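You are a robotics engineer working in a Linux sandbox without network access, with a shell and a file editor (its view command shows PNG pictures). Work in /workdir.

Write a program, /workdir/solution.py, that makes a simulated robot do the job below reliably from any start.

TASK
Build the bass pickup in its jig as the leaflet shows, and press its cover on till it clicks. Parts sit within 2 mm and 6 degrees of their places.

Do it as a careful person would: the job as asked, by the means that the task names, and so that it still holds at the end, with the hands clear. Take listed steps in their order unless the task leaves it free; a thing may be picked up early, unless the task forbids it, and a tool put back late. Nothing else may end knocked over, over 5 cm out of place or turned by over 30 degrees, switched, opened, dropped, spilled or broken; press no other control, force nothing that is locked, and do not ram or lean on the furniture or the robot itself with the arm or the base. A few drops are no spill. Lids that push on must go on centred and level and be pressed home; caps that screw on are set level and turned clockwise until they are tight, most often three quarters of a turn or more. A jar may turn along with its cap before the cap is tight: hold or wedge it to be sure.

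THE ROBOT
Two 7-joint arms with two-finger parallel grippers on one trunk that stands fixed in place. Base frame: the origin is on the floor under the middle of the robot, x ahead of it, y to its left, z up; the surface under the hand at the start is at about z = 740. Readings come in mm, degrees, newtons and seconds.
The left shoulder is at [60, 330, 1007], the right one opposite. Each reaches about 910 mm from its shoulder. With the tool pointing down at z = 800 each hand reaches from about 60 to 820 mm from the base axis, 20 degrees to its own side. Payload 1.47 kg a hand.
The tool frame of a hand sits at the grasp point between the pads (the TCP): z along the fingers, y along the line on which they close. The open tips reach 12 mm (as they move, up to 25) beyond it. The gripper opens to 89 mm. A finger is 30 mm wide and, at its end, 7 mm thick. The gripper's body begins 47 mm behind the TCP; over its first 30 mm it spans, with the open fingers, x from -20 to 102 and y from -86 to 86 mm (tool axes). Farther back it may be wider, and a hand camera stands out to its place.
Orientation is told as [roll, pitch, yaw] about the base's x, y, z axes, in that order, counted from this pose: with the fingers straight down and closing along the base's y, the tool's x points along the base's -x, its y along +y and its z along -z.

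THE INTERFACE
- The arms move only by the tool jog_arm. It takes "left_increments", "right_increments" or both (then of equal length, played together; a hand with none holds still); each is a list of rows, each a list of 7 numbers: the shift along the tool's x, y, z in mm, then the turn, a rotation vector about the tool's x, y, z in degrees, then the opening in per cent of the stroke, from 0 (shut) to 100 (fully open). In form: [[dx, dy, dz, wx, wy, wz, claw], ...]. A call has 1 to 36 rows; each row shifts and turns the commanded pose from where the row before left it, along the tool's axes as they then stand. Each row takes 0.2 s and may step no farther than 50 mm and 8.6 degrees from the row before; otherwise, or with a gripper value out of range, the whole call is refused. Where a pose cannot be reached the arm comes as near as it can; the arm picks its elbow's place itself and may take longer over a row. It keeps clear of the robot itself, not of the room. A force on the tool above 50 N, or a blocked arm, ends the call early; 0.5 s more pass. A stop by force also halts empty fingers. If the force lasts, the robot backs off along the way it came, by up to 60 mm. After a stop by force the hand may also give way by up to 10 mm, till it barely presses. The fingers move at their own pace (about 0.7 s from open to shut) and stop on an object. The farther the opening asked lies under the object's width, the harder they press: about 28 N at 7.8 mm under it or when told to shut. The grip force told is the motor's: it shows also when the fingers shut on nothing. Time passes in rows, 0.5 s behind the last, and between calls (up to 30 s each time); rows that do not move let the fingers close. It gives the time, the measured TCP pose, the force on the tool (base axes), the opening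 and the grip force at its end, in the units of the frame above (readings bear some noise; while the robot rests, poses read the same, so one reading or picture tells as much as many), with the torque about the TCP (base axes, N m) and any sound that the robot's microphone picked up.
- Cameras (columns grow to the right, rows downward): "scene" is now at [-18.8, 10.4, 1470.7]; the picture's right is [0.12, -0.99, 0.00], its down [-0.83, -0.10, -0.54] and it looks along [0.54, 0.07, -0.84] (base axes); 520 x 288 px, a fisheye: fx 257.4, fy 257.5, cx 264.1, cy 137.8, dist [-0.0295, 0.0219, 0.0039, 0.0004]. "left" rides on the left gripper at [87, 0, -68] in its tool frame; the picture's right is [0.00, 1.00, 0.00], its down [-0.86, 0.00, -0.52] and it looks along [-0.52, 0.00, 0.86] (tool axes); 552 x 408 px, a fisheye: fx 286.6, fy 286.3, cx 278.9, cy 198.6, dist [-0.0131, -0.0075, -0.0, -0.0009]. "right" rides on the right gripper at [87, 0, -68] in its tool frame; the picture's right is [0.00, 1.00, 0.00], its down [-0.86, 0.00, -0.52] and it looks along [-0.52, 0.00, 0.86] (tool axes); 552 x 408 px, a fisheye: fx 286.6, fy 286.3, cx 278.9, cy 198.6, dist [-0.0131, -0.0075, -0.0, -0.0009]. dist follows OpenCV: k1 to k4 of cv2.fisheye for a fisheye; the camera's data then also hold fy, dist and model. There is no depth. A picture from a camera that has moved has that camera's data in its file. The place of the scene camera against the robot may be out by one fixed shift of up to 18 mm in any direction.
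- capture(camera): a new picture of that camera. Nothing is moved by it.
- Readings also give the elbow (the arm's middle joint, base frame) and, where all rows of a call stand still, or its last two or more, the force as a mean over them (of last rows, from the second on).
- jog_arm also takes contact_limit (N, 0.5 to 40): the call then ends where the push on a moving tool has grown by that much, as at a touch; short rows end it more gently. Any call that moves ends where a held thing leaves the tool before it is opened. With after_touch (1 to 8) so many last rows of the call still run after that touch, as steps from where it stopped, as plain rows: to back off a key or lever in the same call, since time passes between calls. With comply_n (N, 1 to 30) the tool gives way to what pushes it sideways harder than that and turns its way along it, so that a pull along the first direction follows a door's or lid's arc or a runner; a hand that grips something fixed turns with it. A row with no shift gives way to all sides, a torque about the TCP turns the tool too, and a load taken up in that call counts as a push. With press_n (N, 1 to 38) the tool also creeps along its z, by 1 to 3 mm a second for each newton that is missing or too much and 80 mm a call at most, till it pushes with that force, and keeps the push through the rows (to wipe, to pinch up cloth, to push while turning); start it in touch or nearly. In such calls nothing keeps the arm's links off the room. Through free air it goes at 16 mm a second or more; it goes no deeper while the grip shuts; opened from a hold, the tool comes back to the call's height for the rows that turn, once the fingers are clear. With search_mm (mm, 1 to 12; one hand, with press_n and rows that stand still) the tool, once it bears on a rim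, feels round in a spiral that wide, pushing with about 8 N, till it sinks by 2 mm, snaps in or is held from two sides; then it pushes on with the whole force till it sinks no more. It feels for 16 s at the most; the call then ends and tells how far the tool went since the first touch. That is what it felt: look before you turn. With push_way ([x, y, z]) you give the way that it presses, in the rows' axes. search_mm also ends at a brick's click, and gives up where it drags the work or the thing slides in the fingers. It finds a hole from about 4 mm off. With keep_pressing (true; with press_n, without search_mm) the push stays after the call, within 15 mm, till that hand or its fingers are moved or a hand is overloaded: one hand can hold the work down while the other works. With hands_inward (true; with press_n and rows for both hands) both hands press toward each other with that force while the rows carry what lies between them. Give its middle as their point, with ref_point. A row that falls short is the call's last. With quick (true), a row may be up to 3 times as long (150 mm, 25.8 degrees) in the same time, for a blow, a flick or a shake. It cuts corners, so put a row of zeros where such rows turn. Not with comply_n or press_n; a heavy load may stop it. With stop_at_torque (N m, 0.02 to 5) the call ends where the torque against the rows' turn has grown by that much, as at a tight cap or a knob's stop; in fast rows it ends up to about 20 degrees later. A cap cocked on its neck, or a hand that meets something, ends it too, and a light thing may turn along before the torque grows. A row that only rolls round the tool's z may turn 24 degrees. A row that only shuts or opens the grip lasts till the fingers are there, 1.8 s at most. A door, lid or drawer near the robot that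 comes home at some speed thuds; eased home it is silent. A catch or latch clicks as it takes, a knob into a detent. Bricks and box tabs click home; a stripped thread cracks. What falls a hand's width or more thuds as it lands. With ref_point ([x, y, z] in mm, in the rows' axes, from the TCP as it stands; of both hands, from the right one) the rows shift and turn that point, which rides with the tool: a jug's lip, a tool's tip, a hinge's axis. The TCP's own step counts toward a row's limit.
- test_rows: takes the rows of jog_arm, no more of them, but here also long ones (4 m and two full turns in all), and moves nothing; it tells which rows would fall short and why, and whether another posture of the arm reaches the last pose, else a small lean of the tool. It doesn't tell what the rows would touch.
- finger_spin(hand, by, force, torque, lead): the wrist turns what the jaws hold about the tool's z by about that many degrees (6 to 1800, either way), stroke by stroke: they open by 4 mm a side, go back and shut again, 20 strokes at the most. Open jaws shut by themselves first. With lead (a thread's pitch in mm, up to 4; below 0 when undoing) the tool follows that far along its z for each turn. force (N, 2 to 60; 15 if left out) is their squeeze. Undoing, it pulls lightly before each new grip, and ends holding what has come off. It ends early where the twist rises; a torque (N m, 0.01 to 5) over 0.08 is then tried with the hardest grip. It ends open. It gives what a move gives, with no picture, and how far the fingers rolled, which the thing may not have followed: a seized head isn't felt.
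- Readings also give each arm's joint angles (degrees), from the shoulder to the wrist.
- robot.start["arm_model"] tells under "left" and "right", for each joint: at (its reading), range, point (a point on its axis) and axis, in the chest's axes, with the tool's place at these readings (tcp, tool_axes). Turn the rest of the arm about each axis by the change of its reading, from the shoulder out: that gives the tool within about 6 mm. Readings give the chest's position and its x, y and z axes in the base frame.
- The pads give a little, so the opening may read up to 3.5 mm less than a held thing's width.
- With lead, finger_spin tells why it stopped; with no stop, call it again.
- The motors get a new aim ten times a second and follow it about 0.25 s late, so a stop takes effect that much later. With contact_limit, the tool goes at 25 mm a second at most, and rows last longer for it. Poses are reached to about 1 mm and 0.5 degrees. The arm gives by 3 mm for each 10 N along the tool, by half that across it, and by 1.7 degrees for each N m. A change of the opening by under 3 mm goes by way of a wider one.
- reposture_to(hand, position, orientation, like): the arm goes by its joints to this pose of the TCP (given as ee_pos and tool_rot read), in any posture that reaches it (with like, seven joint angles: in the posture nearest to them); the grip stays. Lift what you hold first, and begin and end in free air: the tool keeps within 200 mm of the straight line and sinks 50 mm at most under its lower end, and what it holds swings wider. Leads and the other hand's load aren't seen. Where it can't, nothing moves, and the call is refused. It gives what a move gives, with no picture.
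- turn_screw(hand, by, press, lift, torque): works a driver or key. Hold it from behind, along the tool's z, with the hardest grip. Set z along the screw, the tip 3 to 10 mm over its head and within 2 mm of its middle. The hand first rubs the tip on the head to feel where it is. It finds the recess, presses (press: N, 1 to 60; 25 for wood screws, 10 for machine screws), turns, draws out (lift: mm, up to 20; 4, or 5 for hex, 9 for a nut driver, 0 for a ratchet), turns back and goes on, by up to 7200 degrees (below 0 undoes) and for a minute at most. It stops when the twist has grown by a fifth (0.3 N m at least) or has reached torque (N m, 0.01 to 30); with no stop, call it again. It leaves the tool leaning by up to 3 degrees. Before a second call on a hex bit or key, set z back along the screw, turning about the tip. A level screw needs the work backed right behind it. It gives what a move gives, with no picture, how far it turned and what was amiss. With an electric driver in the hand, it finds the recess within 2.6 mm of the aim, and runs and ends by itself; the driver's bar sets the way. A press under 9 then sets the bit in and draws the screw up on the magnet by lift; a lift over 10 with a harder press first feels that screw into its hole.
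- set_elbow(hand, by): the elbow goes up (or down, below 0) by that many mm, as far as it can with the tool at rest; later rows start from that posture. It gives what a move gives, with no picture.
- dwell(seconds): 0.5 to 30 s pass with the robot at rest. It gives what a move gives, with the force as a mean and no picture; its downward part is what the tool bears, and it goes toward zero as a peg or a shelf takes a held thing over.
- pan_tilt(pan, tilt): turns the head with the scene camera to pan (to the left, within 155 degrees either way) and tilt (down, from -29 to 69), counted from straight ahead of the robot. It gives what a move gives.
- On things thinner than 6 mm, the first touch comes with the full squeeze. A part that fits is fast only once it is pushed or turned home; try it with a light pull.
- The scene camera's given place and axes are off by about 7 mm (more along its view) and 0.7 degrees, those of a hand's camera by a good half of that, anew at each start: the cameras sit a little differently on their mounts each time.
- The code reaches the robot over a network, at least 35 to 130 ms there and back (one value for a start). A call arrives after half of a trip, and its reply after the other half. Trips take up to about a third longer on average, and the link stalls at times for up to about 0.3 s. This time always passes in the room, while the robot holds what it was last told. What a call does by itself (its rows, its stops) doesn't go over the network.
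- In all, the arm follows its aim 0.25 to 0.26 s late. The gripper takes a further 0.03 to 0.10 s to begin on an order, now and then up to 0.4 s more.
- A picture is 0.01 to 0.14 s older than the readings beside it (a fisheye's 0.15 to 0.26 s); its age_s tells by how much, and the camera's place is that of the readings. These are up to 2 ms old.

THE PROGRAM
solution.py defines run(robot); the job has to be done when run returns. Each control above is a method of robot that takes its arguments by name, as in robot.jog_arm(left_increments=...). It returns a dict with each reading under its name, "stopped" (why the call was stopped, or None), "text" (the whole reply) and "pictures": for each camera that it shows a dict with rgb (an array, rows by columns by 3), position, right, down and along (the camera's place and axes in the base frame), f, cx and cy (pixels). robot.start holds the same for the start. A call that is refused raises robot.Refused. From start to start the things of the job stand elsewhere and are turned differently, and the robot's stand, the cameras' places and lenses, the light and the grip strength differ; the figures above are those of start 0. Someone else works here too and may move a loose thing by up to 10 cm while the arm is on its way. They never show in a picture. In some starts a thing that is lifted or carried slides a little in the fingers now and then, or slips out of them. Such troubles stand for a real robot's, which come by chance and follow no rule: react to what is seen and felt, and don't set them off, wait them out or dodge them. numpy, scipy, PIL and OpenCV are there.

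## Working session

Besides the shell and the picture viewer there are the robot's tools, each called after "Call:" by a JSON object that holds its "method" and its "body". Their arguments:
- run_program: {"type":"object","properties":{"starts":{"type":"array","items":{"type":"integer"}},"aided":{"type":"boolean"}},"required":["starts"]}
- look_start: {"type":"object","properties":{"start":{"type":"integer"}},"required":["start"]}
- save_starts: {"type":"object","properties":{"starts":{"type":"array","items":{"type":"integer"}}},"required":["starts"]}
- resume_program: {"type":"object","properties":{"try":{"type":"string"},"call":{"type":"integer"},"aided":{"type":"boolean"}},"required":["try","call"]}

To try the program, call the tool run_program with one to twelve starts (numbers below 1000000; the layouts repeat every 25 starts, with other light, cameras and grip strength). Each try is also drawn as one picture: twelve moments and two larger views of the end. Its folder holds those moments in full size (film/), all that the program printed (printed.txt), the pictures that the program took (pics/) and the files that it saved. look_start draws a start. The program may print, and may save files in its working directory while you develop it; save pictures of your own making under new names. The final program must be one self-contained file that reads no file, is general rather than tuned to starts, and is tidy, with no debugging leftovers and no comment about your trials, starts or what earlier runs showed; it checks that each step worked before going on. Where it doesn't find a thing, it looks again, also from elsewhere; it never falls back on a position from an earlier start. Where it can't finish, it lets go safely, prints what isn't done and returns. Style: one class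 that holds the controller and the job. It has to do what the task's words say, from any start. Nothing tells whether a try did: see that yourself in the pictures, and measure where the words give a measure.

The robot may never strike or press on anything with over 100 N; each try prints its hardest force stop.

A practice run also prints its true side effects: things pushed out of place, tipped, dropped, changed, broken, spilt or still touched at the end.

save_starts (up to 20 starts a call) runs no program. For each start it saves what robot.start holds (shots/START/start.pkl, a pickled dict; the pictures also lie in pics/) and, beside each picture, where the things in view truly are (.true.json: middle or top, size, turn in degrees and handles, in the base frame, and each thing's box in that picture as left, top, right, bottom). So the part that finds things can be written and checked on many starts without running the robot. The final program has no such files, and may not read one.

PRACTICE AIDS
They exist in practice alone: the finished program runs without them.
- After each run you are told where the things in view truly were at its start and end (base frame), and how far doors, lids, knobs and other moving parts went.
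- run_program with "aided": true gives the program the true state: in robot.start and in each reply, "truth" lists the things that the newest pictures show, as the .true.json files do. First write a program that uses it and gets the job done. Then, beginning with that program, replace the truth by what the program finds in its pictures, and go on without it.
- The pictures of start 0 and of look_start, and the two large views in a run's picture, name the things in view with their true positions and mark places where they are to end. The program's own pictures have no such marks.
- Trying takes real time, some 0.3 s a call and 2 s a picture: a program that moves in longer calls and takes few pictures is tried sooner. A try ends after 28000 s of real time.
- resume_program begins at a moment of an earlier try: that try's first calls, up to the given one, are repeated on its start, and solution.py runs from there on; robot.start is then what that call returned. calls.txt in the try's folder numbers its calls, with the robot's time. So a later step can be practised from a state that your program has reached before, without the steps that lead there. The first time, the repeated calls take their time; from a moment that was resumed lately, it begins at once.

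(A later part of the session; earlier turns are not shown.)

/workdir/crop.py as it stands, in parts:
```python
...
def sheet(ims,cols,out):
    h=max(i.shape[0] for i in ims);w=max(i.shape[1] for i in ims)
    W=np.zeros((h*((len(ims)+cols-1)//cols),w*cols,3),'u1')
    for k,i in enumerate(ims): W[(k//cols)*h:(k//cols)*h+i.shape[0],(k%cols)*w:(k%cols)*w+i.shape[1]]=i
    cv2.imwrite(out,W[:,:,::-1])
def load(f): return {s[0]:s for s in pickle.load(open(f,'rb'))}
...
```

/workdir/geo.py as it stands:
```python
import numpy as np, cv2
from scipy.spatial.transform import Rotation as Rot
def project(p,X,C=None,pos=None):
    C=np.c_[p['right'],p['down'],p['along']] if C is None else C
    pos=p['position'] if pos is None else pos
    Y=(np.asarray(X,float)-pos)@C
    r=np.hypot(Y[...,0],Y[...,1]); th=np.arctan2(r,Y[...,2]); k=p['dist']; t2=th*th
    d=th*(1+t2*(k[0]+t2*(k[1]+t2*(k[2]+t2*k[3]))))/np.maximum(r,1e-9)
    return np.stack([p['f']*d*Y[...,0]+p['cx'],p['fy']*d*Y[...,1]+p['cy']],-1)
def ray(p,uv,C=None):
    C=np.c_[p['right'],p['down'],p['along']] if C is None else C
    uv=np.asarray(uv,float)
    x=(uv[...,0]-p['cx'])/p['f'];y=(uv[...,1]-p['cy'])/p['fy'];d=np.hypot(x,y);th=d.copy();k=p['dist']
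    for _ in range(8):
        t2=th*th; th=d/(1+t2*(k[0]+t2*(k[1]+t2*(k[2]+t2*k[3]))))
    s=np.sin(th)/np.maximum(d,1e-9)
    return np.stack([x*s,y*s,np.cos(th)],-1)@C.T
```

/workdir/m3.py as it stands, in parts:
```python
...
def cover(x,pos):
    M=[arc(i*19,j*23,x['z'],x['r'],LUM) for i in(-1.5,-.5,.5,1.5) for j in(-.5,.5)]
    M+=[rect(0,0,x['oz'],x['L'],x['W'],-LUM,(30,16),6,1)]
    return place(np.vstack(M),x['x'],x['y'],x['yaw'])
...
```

View /workdir/v/m.png

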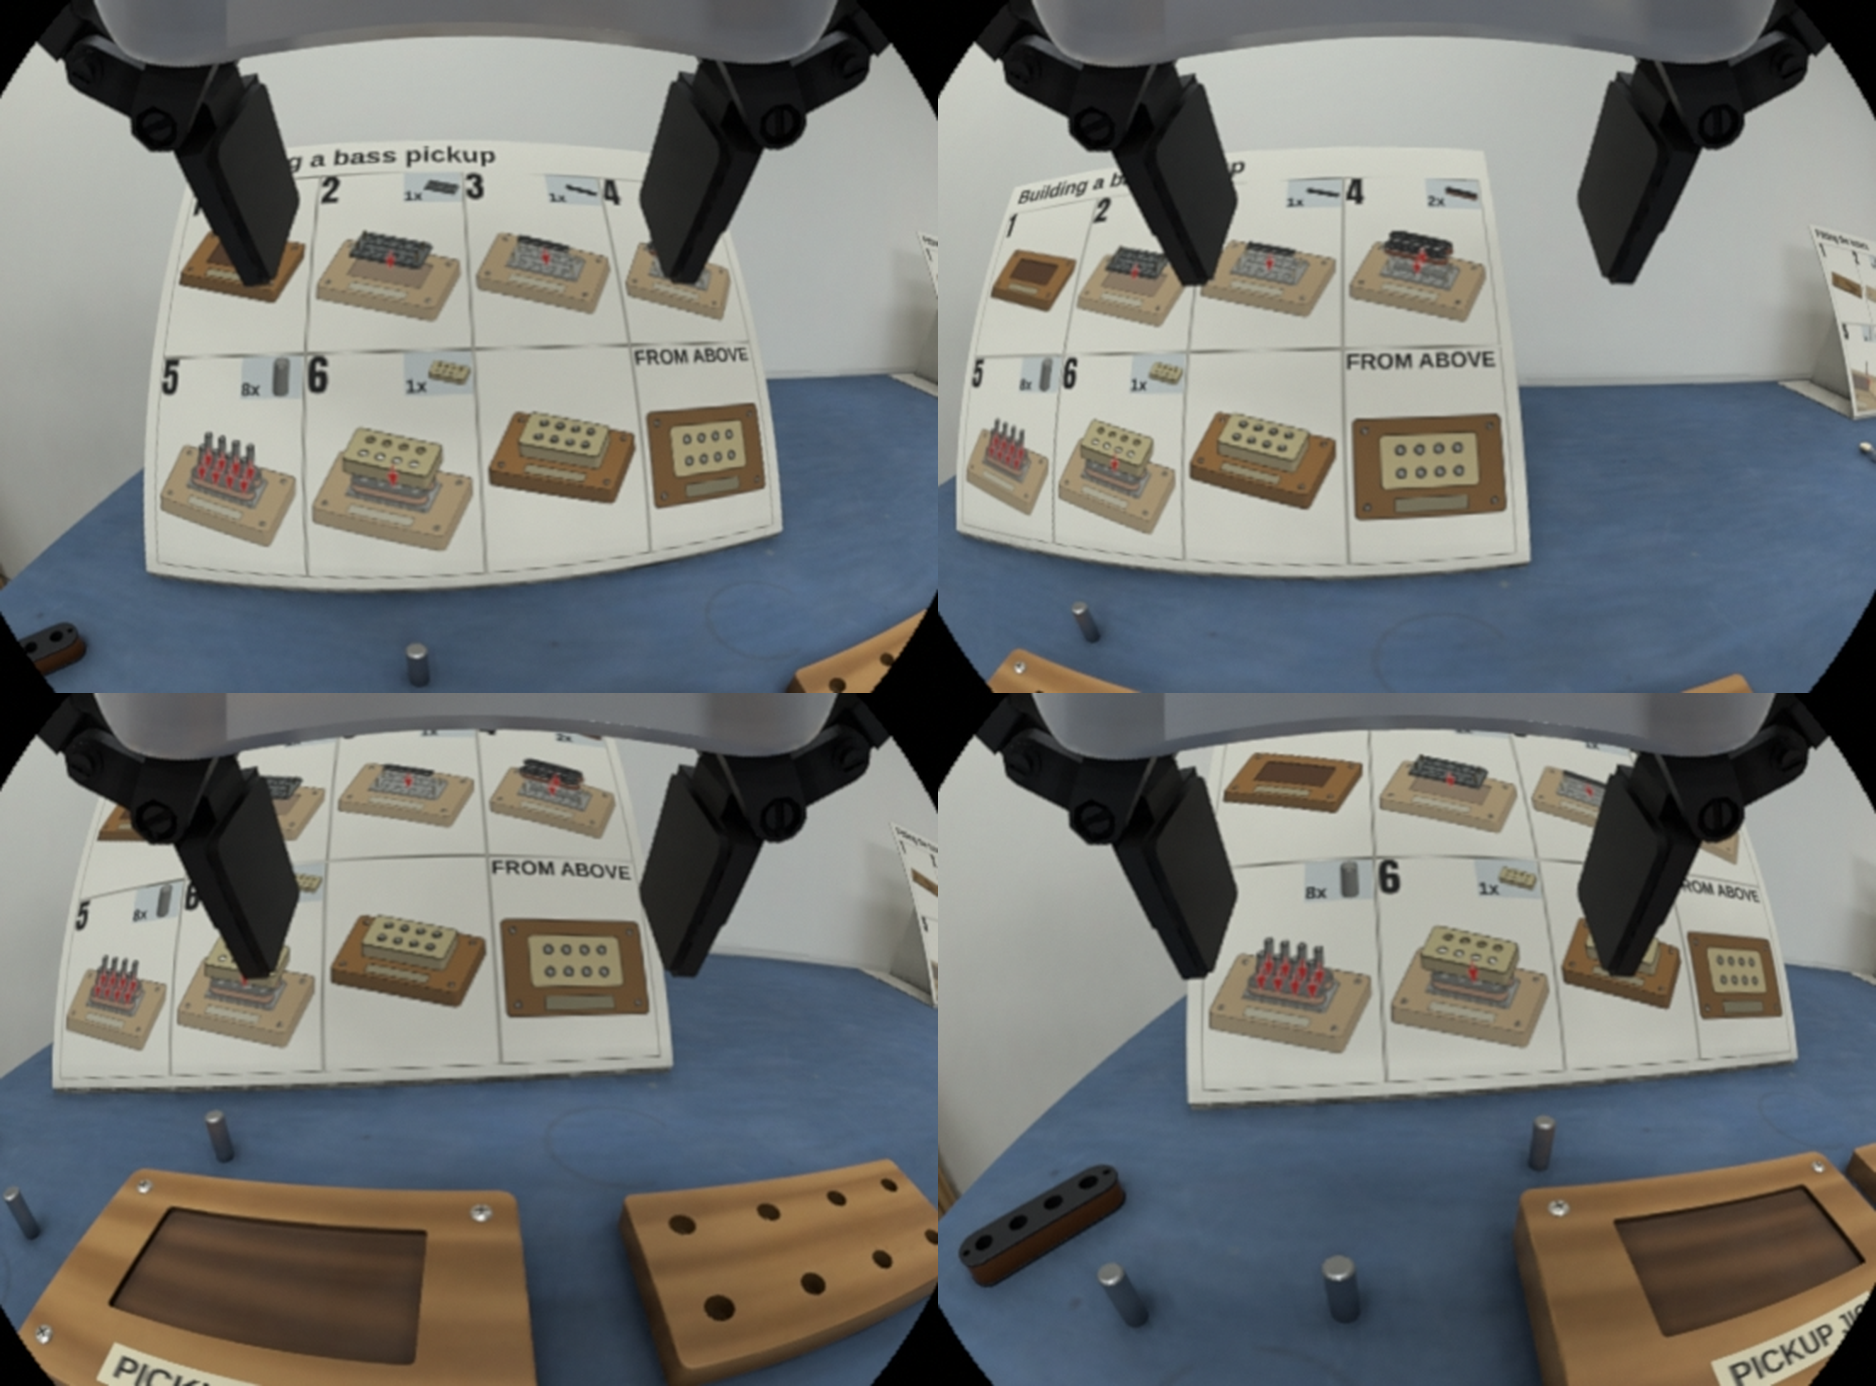

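```bash
cd /workdir && mkdir -p src && cat > src/a_head.py <<'E'
"""Builds the bass pickup in its jig: baseplate, ferrite bar, two coils, eight poles, cover.

Lengths are in mm and angles in degrees. A pose is a 4 x 4 matrix. A part's own frame has its origin
in the middle of its underside, x along its length and z up; the jig's lies in the floor of its pocket.
"""
from itertools import product
from types import SimpleNamespace as Record

import cv2
import numpy as np
from numpy.linalg import inv, norm
from scipy.ndimage import gaussian_filter1d
from scipy.spatial.transform import Rotation

HANDS = ("left", "right")
SHOULDER = {"left": np.array([60., 330., 1007.]), "right": np.array([60., -330., 1007.])}
PARK = {"left": (380, 420, 1000), "right": (380, -420, 1000)}
TABLE = 740.
TRAVEL_Z = 855.                       # the TCP crosses the table no lower than this
STROKE = 88.5
SCATTER = np.diag([.5] * 3 + [np.radians(.2)] * 3) ** 2       # of the tool about its commanded pose


class Setback(Exception):
    """A step did not work out; the hand is freed and the step is begun anew."""


def frame(xyz=(0, 0, 0), yaw=0., pitch=0., roll=0.):
    pose = np.eye(4)
    pose[:3, :3] = Rotation.from_euler("xyz", [roll, pitch, yaw], degrees=True).as_matrix()
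    pose[:3, 3] = xyz
    return pose


def tool(xyz, yaw, lean=0., roll=0.):
    """Tool pose as the readings tell it; a positive lean tips the fingers toward the camera's side."""
    return frame(xyz, yaw, lean, roll) @ np.diag([-1., 1., -1., 1.])


def twist(v):
    """The pose of a shift and a rotation vector (radians)."""
    pose = np.eye(4)
    pose[:3, :3] = Rotation.from_rotvec(v[3:]).as_matrix()
    pose[:3, 3] = v[:3]
    return pose


def untwist(pose):
    return np.r_[pose[:3, 3], Rotation.from_matrix(pose[:3, :3]).as_rotvec()]


def shifted(pose, by):
    return frame(by) @ pose


def raised(pose, dz):
    return shifted(pose, (0, 0, dz))


def apply(pose, points):
    return np.asarray(points) @ pose[:3, :3].T + pose[:3, 3]


def heading(v):
    return np.degrees(np.arctan2(v[1], v[0]))


def wrap(angle, period=360.):
    return (angle + period / 2) % period - period / 2


def tilt(pose):
    return np.degrees(np.arccos(np.clip(pose[2, 2], -1, 1)))


def apart(a, b):
    """Level distance between two poses."""
    return norm(a[:2, 3] - b[:2, 3])


def fingertip(opening):
    """How far the fingertips reach beyond the TCP at an opening."""
    return np.sqrt(55 ** 2 - (opening / 2 - 9) ** 2) - 29.9
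E
cat > src/c_motion.py <<'E'
    # ------------------------------------------------------------------ motion

    def call(self, control, **arguments):
        reply = getattr(self.robot, control)(**arguments)
        self.readings.update(reply)
        self.heard += str(reply.get("heard", ""))
        return reply

    def pose(self, hand):
        roll, pitch, yaw = self.readings[hand + "_tool_rot"]
        return tool(self.readings[hand + "_ee_pos"], yaw, pitch, roll)

    def opening(self, hand):
        return self.readings[hand + "_opening"]

    def forget_aim(self, hand, doubt):
        self.aim[hand], self.doubt[hand] = self.pose(hand), SCATTER * doubt

    def correct_aim(self, hand):
        """Kalman update of the commanded pose, about which the arm's joints stick and slip."""
        aim, pose, doubt = self.aim[hand], self.pose(hand), self.doubt[hand]
        miss = np.r_[pose[:3, 3] - aim[:3, 3], untwist(pose @ inv(aim))[3:]]
        if norm(miss[:3]) > 4:
            return self.forget_aim(hand, 2)
        gain = doubt @ inv(doubt + SCATTER)
        change = gain @ miss
        self.aim[hand] = twist(np.r_[0, 0, 0, change[3:]]) @ aim
        self.aim[hand][:3, 3] = aim[:3, 3] + change[:3]
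        self.doubt[hand] = doubt - gain @ doubt

    def move(self, hand, *path, opening=None, step=40., rest=1, **options):
        """Takes the tool straight through the poses of path. Returns why it stopped short, or None."""
        if opening is not None:
            self.claw[hand] = float(np.clip(100 * opening / STROKE, 0, 100))
        rows, aims = [], [self.aim[hand]]
        for goal in path:
            origin = aims[-1]
            way = untwist(inv(origin) @ goal)
            count = int(max(1, np.ceil(norm(way[:3]) / step), np.ceil(np.degrees(norm(way[3:])) / 7)))
            for i in range(1, count + 1):
                row = untwist(inv(aims[-1]) @ origin @ twist(way * i / count))
                row = np.round(np.r_[row[:3], np.degrees(row[3:])], 1)
                rows.append(row.tolist() + [self.claw[hand]])
                aims.append(aims[-1] @ twist(np.r_[row[:3], np.radians(row[3:])]))
        rows += [[0.] * 6 + [self.claw[hand]]] * rest
        for first in range(0, len(rows), 36):
            reply = self.call("jog_arm", **{hand + "_increments": rows[first:first + 36]}, **options)
            stop = reply["stopped"] or next((key for key in reply if "out of reach" in key), None)
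            if stop:
                break
        lever = np.eye(6)
        lever[:3, 3:] = np.cross(aims[-1][:3, 3] - aims[0][:3, 3], np.eye(3))
        self.doubt[hand] = lever @ self.doubt[hand] @ lever.T + SCATTER / 500
        self.aim[hand] = aims[-1]
        if stop or "press_n" in options:
            self.forget_aim(hand, 1 if stop else 30)
        elif norm(reply[hand + "_wrist_force"]) < 3:
            self.correct_aim(hand)
        return stop

    def go(self, hand, *path, **options):
        """A move through free air: any stop is a setback."""
        stop = self.move(hand, *path, **options)
        if stop:
            raise Setback(stop)

    def feel(self, hand, goal, limit=3., step=1.):
        """Goes gently toward goal and tells whether something was touched on the way."""
        stop = self.move(hand, goal, step=step, rest=0, contact_limit=limit)
        if stop and "as much as was asked" not in stop:
            raise Setback(stop)
        return bool(stop)

    def set_fingers(self, hand, opening):
        self.move(hand, opening=opening, rest=3)

    def rise(self, hand, height=TRAVEL_Z):
        """Straight up, slowly at first."""
        for dz, step in ((8, 2), (np.inf, 25)):
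            dz = min(dz, height - self.aim[hand][2, 3])
            if dz > 1:
                if self.move(hand, raised(self.aim[hand], dz), step=step, rest=0):
                    self.go(hand, raised(self.aim[hand], min(dz, max(0, height - self.aim[hand][2, 3]))), step=step)

    def wrist_turn(self, hand, pose):
        """The tool's yaw, counted from the one that puts the camera straight away from the shoulder."""
        return wrap(heading(pose[:3, 1]) + 90 - heading(pose[:3, 3] - SHOULDER[hand]))

    def in_reach(self, hand, pose):
        flange = pose[:3, 3] - 247 * pose[:3, 2]
        inward = SHOULDER[hand] - flange
        inward = inward - pose[:3, 2] * (inward @ pose[:3, 2])
        stretch = norm(flange + 76 * inward / norm(inward) - SHOULDER[hand])
        return 200 < stretch < 637 and abs(self.wrist_turn(hand, pose)) < 130

    def travel(self, hand, goal, opening=None):
        """Over the table to goal, with the other arm parked and the wrist turning the way that it can."""
        self.park(HANDS[hand == "left"])
        self.parked[hand] = False
        if apart(self.aim[hand], goal) > 12 or norm(untwist(inv(self.aim[hand]) @ goal)[3:]) > .2:
            self.rise(hand)
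            ends = self.aim[hand], raised(goal, max(0, TRAVEL_Z - goal[2, 3]))
            yaws = [self.wrist_turn(hand, end) + heading(end[:3, 3] - SHOULDER[hand]) + 180 for end in ends]
            leans = [untwist(inv(tool((0, 0, 0), yaw)) @ end)[3:] for yaw, end in zip(yaws, ends)]
            count = int(max(norm(ends[1][:3, 3] - ends[0][:3, 3]) / 38, abs(yaws[1] - yaws[0]) / 6.3,
                            np.degrees(norm(leans[1] - leans[0])) / 5)) + 1
            path = [tool((1 - t) * ends[0][:3, 3] + t * ends[1][:3, 3], (1 - t) * yaws[0] + t * yaws[1])
                    @ twist(np.r_[0, 0, 0, (1 - t) * leans[0] + t * leans[1]])
                    for t in np.arange(1, count + 1) / count]
            self.go(hand, *path, opening=opening, rest=2)
        self.go(hand, goal, opening=opening, step=20, rest=2)

    def park(self, hand):
        """Puts the arm aside, elbow up and wrist in the middle of its range."""
        if self.parked[hand]:
            return
        self.rise(hand, TRAVEL_Z + 20)
        self.call("reposture_to", hand=hand, position=list(PARK[hand]), orientation=[0, 0, 180],
                  like=[-16, -27, 0, 137, 0, 70, -16])
        self.forget_aim(hand, 1)
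        self.parked[hand] = True
E
cat > src/dev_init.py <<'E'


class PickupBuilder:
    def __init__(self, robot):
        self.robot = robot
        self.readings = dict(robot.start)
        self.heard = ""
        self.aim, self.doubt = {}, {}
        self.claw = {hand: 100. for hand in HANDS}
        self.parked = {hand: False for hand in HANDS}
        for hand in HANDS:
            self.forget_aim(hand, 1)

E
cat > src/dev_collect.py <<'E'

import pickle
def run(robot):
    b=PickupBuilder(robot);shots=[]
    T={}
    for t in robot.start['truth']: T.setdefault(t['name'],[]).append(t)
    def snap(h,name):
        b.call('dwell',seconds=.5);o=robot.capture(camera=h)
        shots.append((name,h,o['pictures'][h],b.pose(h),b.opening(h),o.get('truth')))
        for t in o['truth']:
            if not any(norm(np.subtract(t['centre'],u['centre']))<3 for u in T.get(t['name'],[])):
                T.setdefault(t['name'],[]).append(t);print('new',name,t['name'],t['centre'])
    def eye(h,cam,turn,lean,roll=0):
        P=tool((0,0,0),heading(np.array(cam)-SHOULDER[h])+180+turn,lean,roll)
        return shifted(P,np.array(cam)-apply(P,[87,0,-68]))
    for h in HANDS: b.park(h)
    for h,pts in (('left',[(520,310),(700,310),(700,130),(520,130)]),('right',[(520,-50),(700,-50),(700,-230),(520,-230),(520,-400),(700,-400)])):
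        for x,y in pts:
            b.travel(h,eye(h,(x,y,1000),0,12));snap(h,'s')
    J=np.array(T['pole holder'][0]['centre'])+[-10,190,15]
    for h in ('right','left'):
        for turn,lean,roll,d in ((0,10,0,150),(-70,12,0,150),(70,12,0,150),(0,32,0,140),(0,0,0,210)):
            for extra in (0,5,10,15,20,25):
                P=tool((0,0,0),heading(J-SHOULDER[h])+180+turn,lean,roll)
                az=heading(J-SHOULDER[h]);P=frame(yaw=az)@frame(pitch=-extra)@frame(yaw=-az)@P
                cam=J-d*(P[:3,:3]@[-np.sin(.3),0,np.cos(.3)])
                P=shifted(P,cam-apply(P,[87,0,-68]))
                if b.in_reach(h,P): break
            else: print('no view',h,turn);continue
            try: b.travel(h,P);snap(h,'j')
            except Setback as e: print('SETBACK',e)
            print(h,turn,lean,extra,np.round(P[:3,3]),b.readings[h+'_joint angles'])
    pickle.dump((shots,{h:(robot.start['pictures'][h],robot.start[h+'_ee_pos'],robot.start[h+'_tool_rot']) for h in HANDS},T),open('shots.pkl','wb'))
E
cat src/a_head.py src/dev_init.py src/c_motion.py src/dev_collect.py > solution.py; python -c "import solution"
```

```text
(no output)
```

Call:
{"method": "run_program", "body": {"starts": [26], "aided": true}}

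```text
start 26: the program ran to its end; ended at 142 s after 100 calls; force stops 0; side effects: none; picture: runs/015_start26/film.png
truly, at the start (base frame, mm): pickup baseplate middle [536.0, 199.0, 750.0], turned -108.0 degrees; ferrite bar middle [515.0, -15.0, 757.0], turned -90.0 degrees; wound coil middle [599.0, 104.0, 746.0], turned 18.0 degrees; wound coil middle [702.0, 105.0, 746.0], turned -91.0 degrees; pole piece middle [691.0, -394.0, 752.0], turned -159.0 degrees; pole piece middle [726.0, -375.0, 752.0], turned -150.0 degrees; pole piece middle [766.0, -276.0, 752.0], turned 74.0 degrees; pole piece middle [606.0, -268.0, 752.0], turned -78.0 degrees; pole piece middle [600.0, 43.0, 752.0], turned 117.0 degrees; pole piece middle [766.0, -186.0, 752.0], turned -128.0 degrees; pole piece middle [747.0, -72.0, 752.0], turned -82.0 degrees; pole piece middle [505.0, -360.0, 752.0], turned -45.0 degrees; pickup cover middle [515.0, -147.0, 750.0], turned -14.0 degrees; magnet rest middle [515.0, -15.0, 747.0], turned -90.0 degrees; pole holder middle [685.0, -230.0, 747.0], turned -90.0 degrees
truly, at the end (base frame, mm): pickup baseplate middle [536.0, 199.0, 750.0], turned -108.0 degrees; ferrite bar middle [515.0, -15.0, 757.0], turned -90.0 degrees; wound coil middle [599.0, 104.0, 746.0], turned 18.0 degrees; wound coil middle [702.0, 105.0, 746.0], turned -91.0 degrees; pole piece middle [766.0, -276.0, 752.0], turned 74.0 degrees; pole piece middle [606.0, -268.0, 752.0], turned -78.0 degrees; pole piece middle [600.0, 43.0, 752.0], turned 117.0 degrees; pole piece middle [766.0, -186.0, 752.0], turned -128.0 degrees; pole piece middle [747.0, -72.0, 752.0], turned -82.0 degrees; pole piece middle [505.0, -360.0, 752.0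], turned -45.0 degrees; pickup cover middle [515.0, -147.0, 750.0], turned -14.0 degrees; magnet rest middle [515.0, -15.0, 747.0], turned -90.0 degrees; pole holder middle [685.0, -230.0, 747.0], turned -90.0 degrees; leaflet middle [940.0, -86.0, 873.0], turned -78.0 degrees
new s leaflet [940.0, -86.0, 873.0]
new s tuning machine [756.0, -674.0, 758.0]
new s tuning machine [838.0, -674.0, 758.0]
right 0 10 0 [625. -64. 829.] [7.5, 33.7, 20.5, 99.2, -17.0, 40.0, 10.5]
right -70 12 0 [634.   0. 827.] [32.0, 44.5, 1.9, 76.9, -15.5, 56.9, 86.4]
right 70 12 0 [680. -97. 827.] [-8.3, 51.0, 37.9, 76.9, -20.2, 57.8, -67.3]
right 0 32 0 [608. -71. 794.] [22.7, 29.7, -0.1, 123.6, -16.3, -5.6, 13.9]
right 0 0 0 [652. -51. 895.] [17.3, 41.4, 12.1, 70.4, -8.5, 68.9, 4.1]
left 0 10 0 [628. -12. 829.] [15.2, 40.7, 20.2, 87.7, -18.2, 44.6, 10.6]
left -70 12 0 [686.  16. 827.] [4.5, 59.3, 35.6, 59.6, -20.3, 65.2, -68.8]
left 70 12 0 [630. -76. 827.] [38.6, 54.2, 0.5, 59.9, -13.4, 64.0, 83.4]
left 0 32 0 [612.  -2. 794.] [22.0, 35.2, 5.3, 113.2, -33.5, -0.3, 27.8]
left 0 0 0 [654. -27. 895.] [20.3, 54.3, 23.5, 50.5, -19.5, 78.1, 7.5]
```

```bash
cd /workdir && cat > sh.py <<'E'
import pickle,sys,numpy as np,cv2,glob
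from crop import sheet
def ld(n): return pickle.load(open(glob.glob('runs/%03d_*/shots.pkl'%n)[0],'rb'))
if __name__=='__main__':
    S=ld(int(sys.argv[1]))[0]
    idx=eval(sys.argv[2])
    sheet([S[i][2]['rgb'][::-1,::-1] for i in idx],int(sys.argv[3]) if len(sys.argv)>3 else 4,'v/m.png')
E
python sh.py 15 "range(16)"
```

```text
(no output)
```

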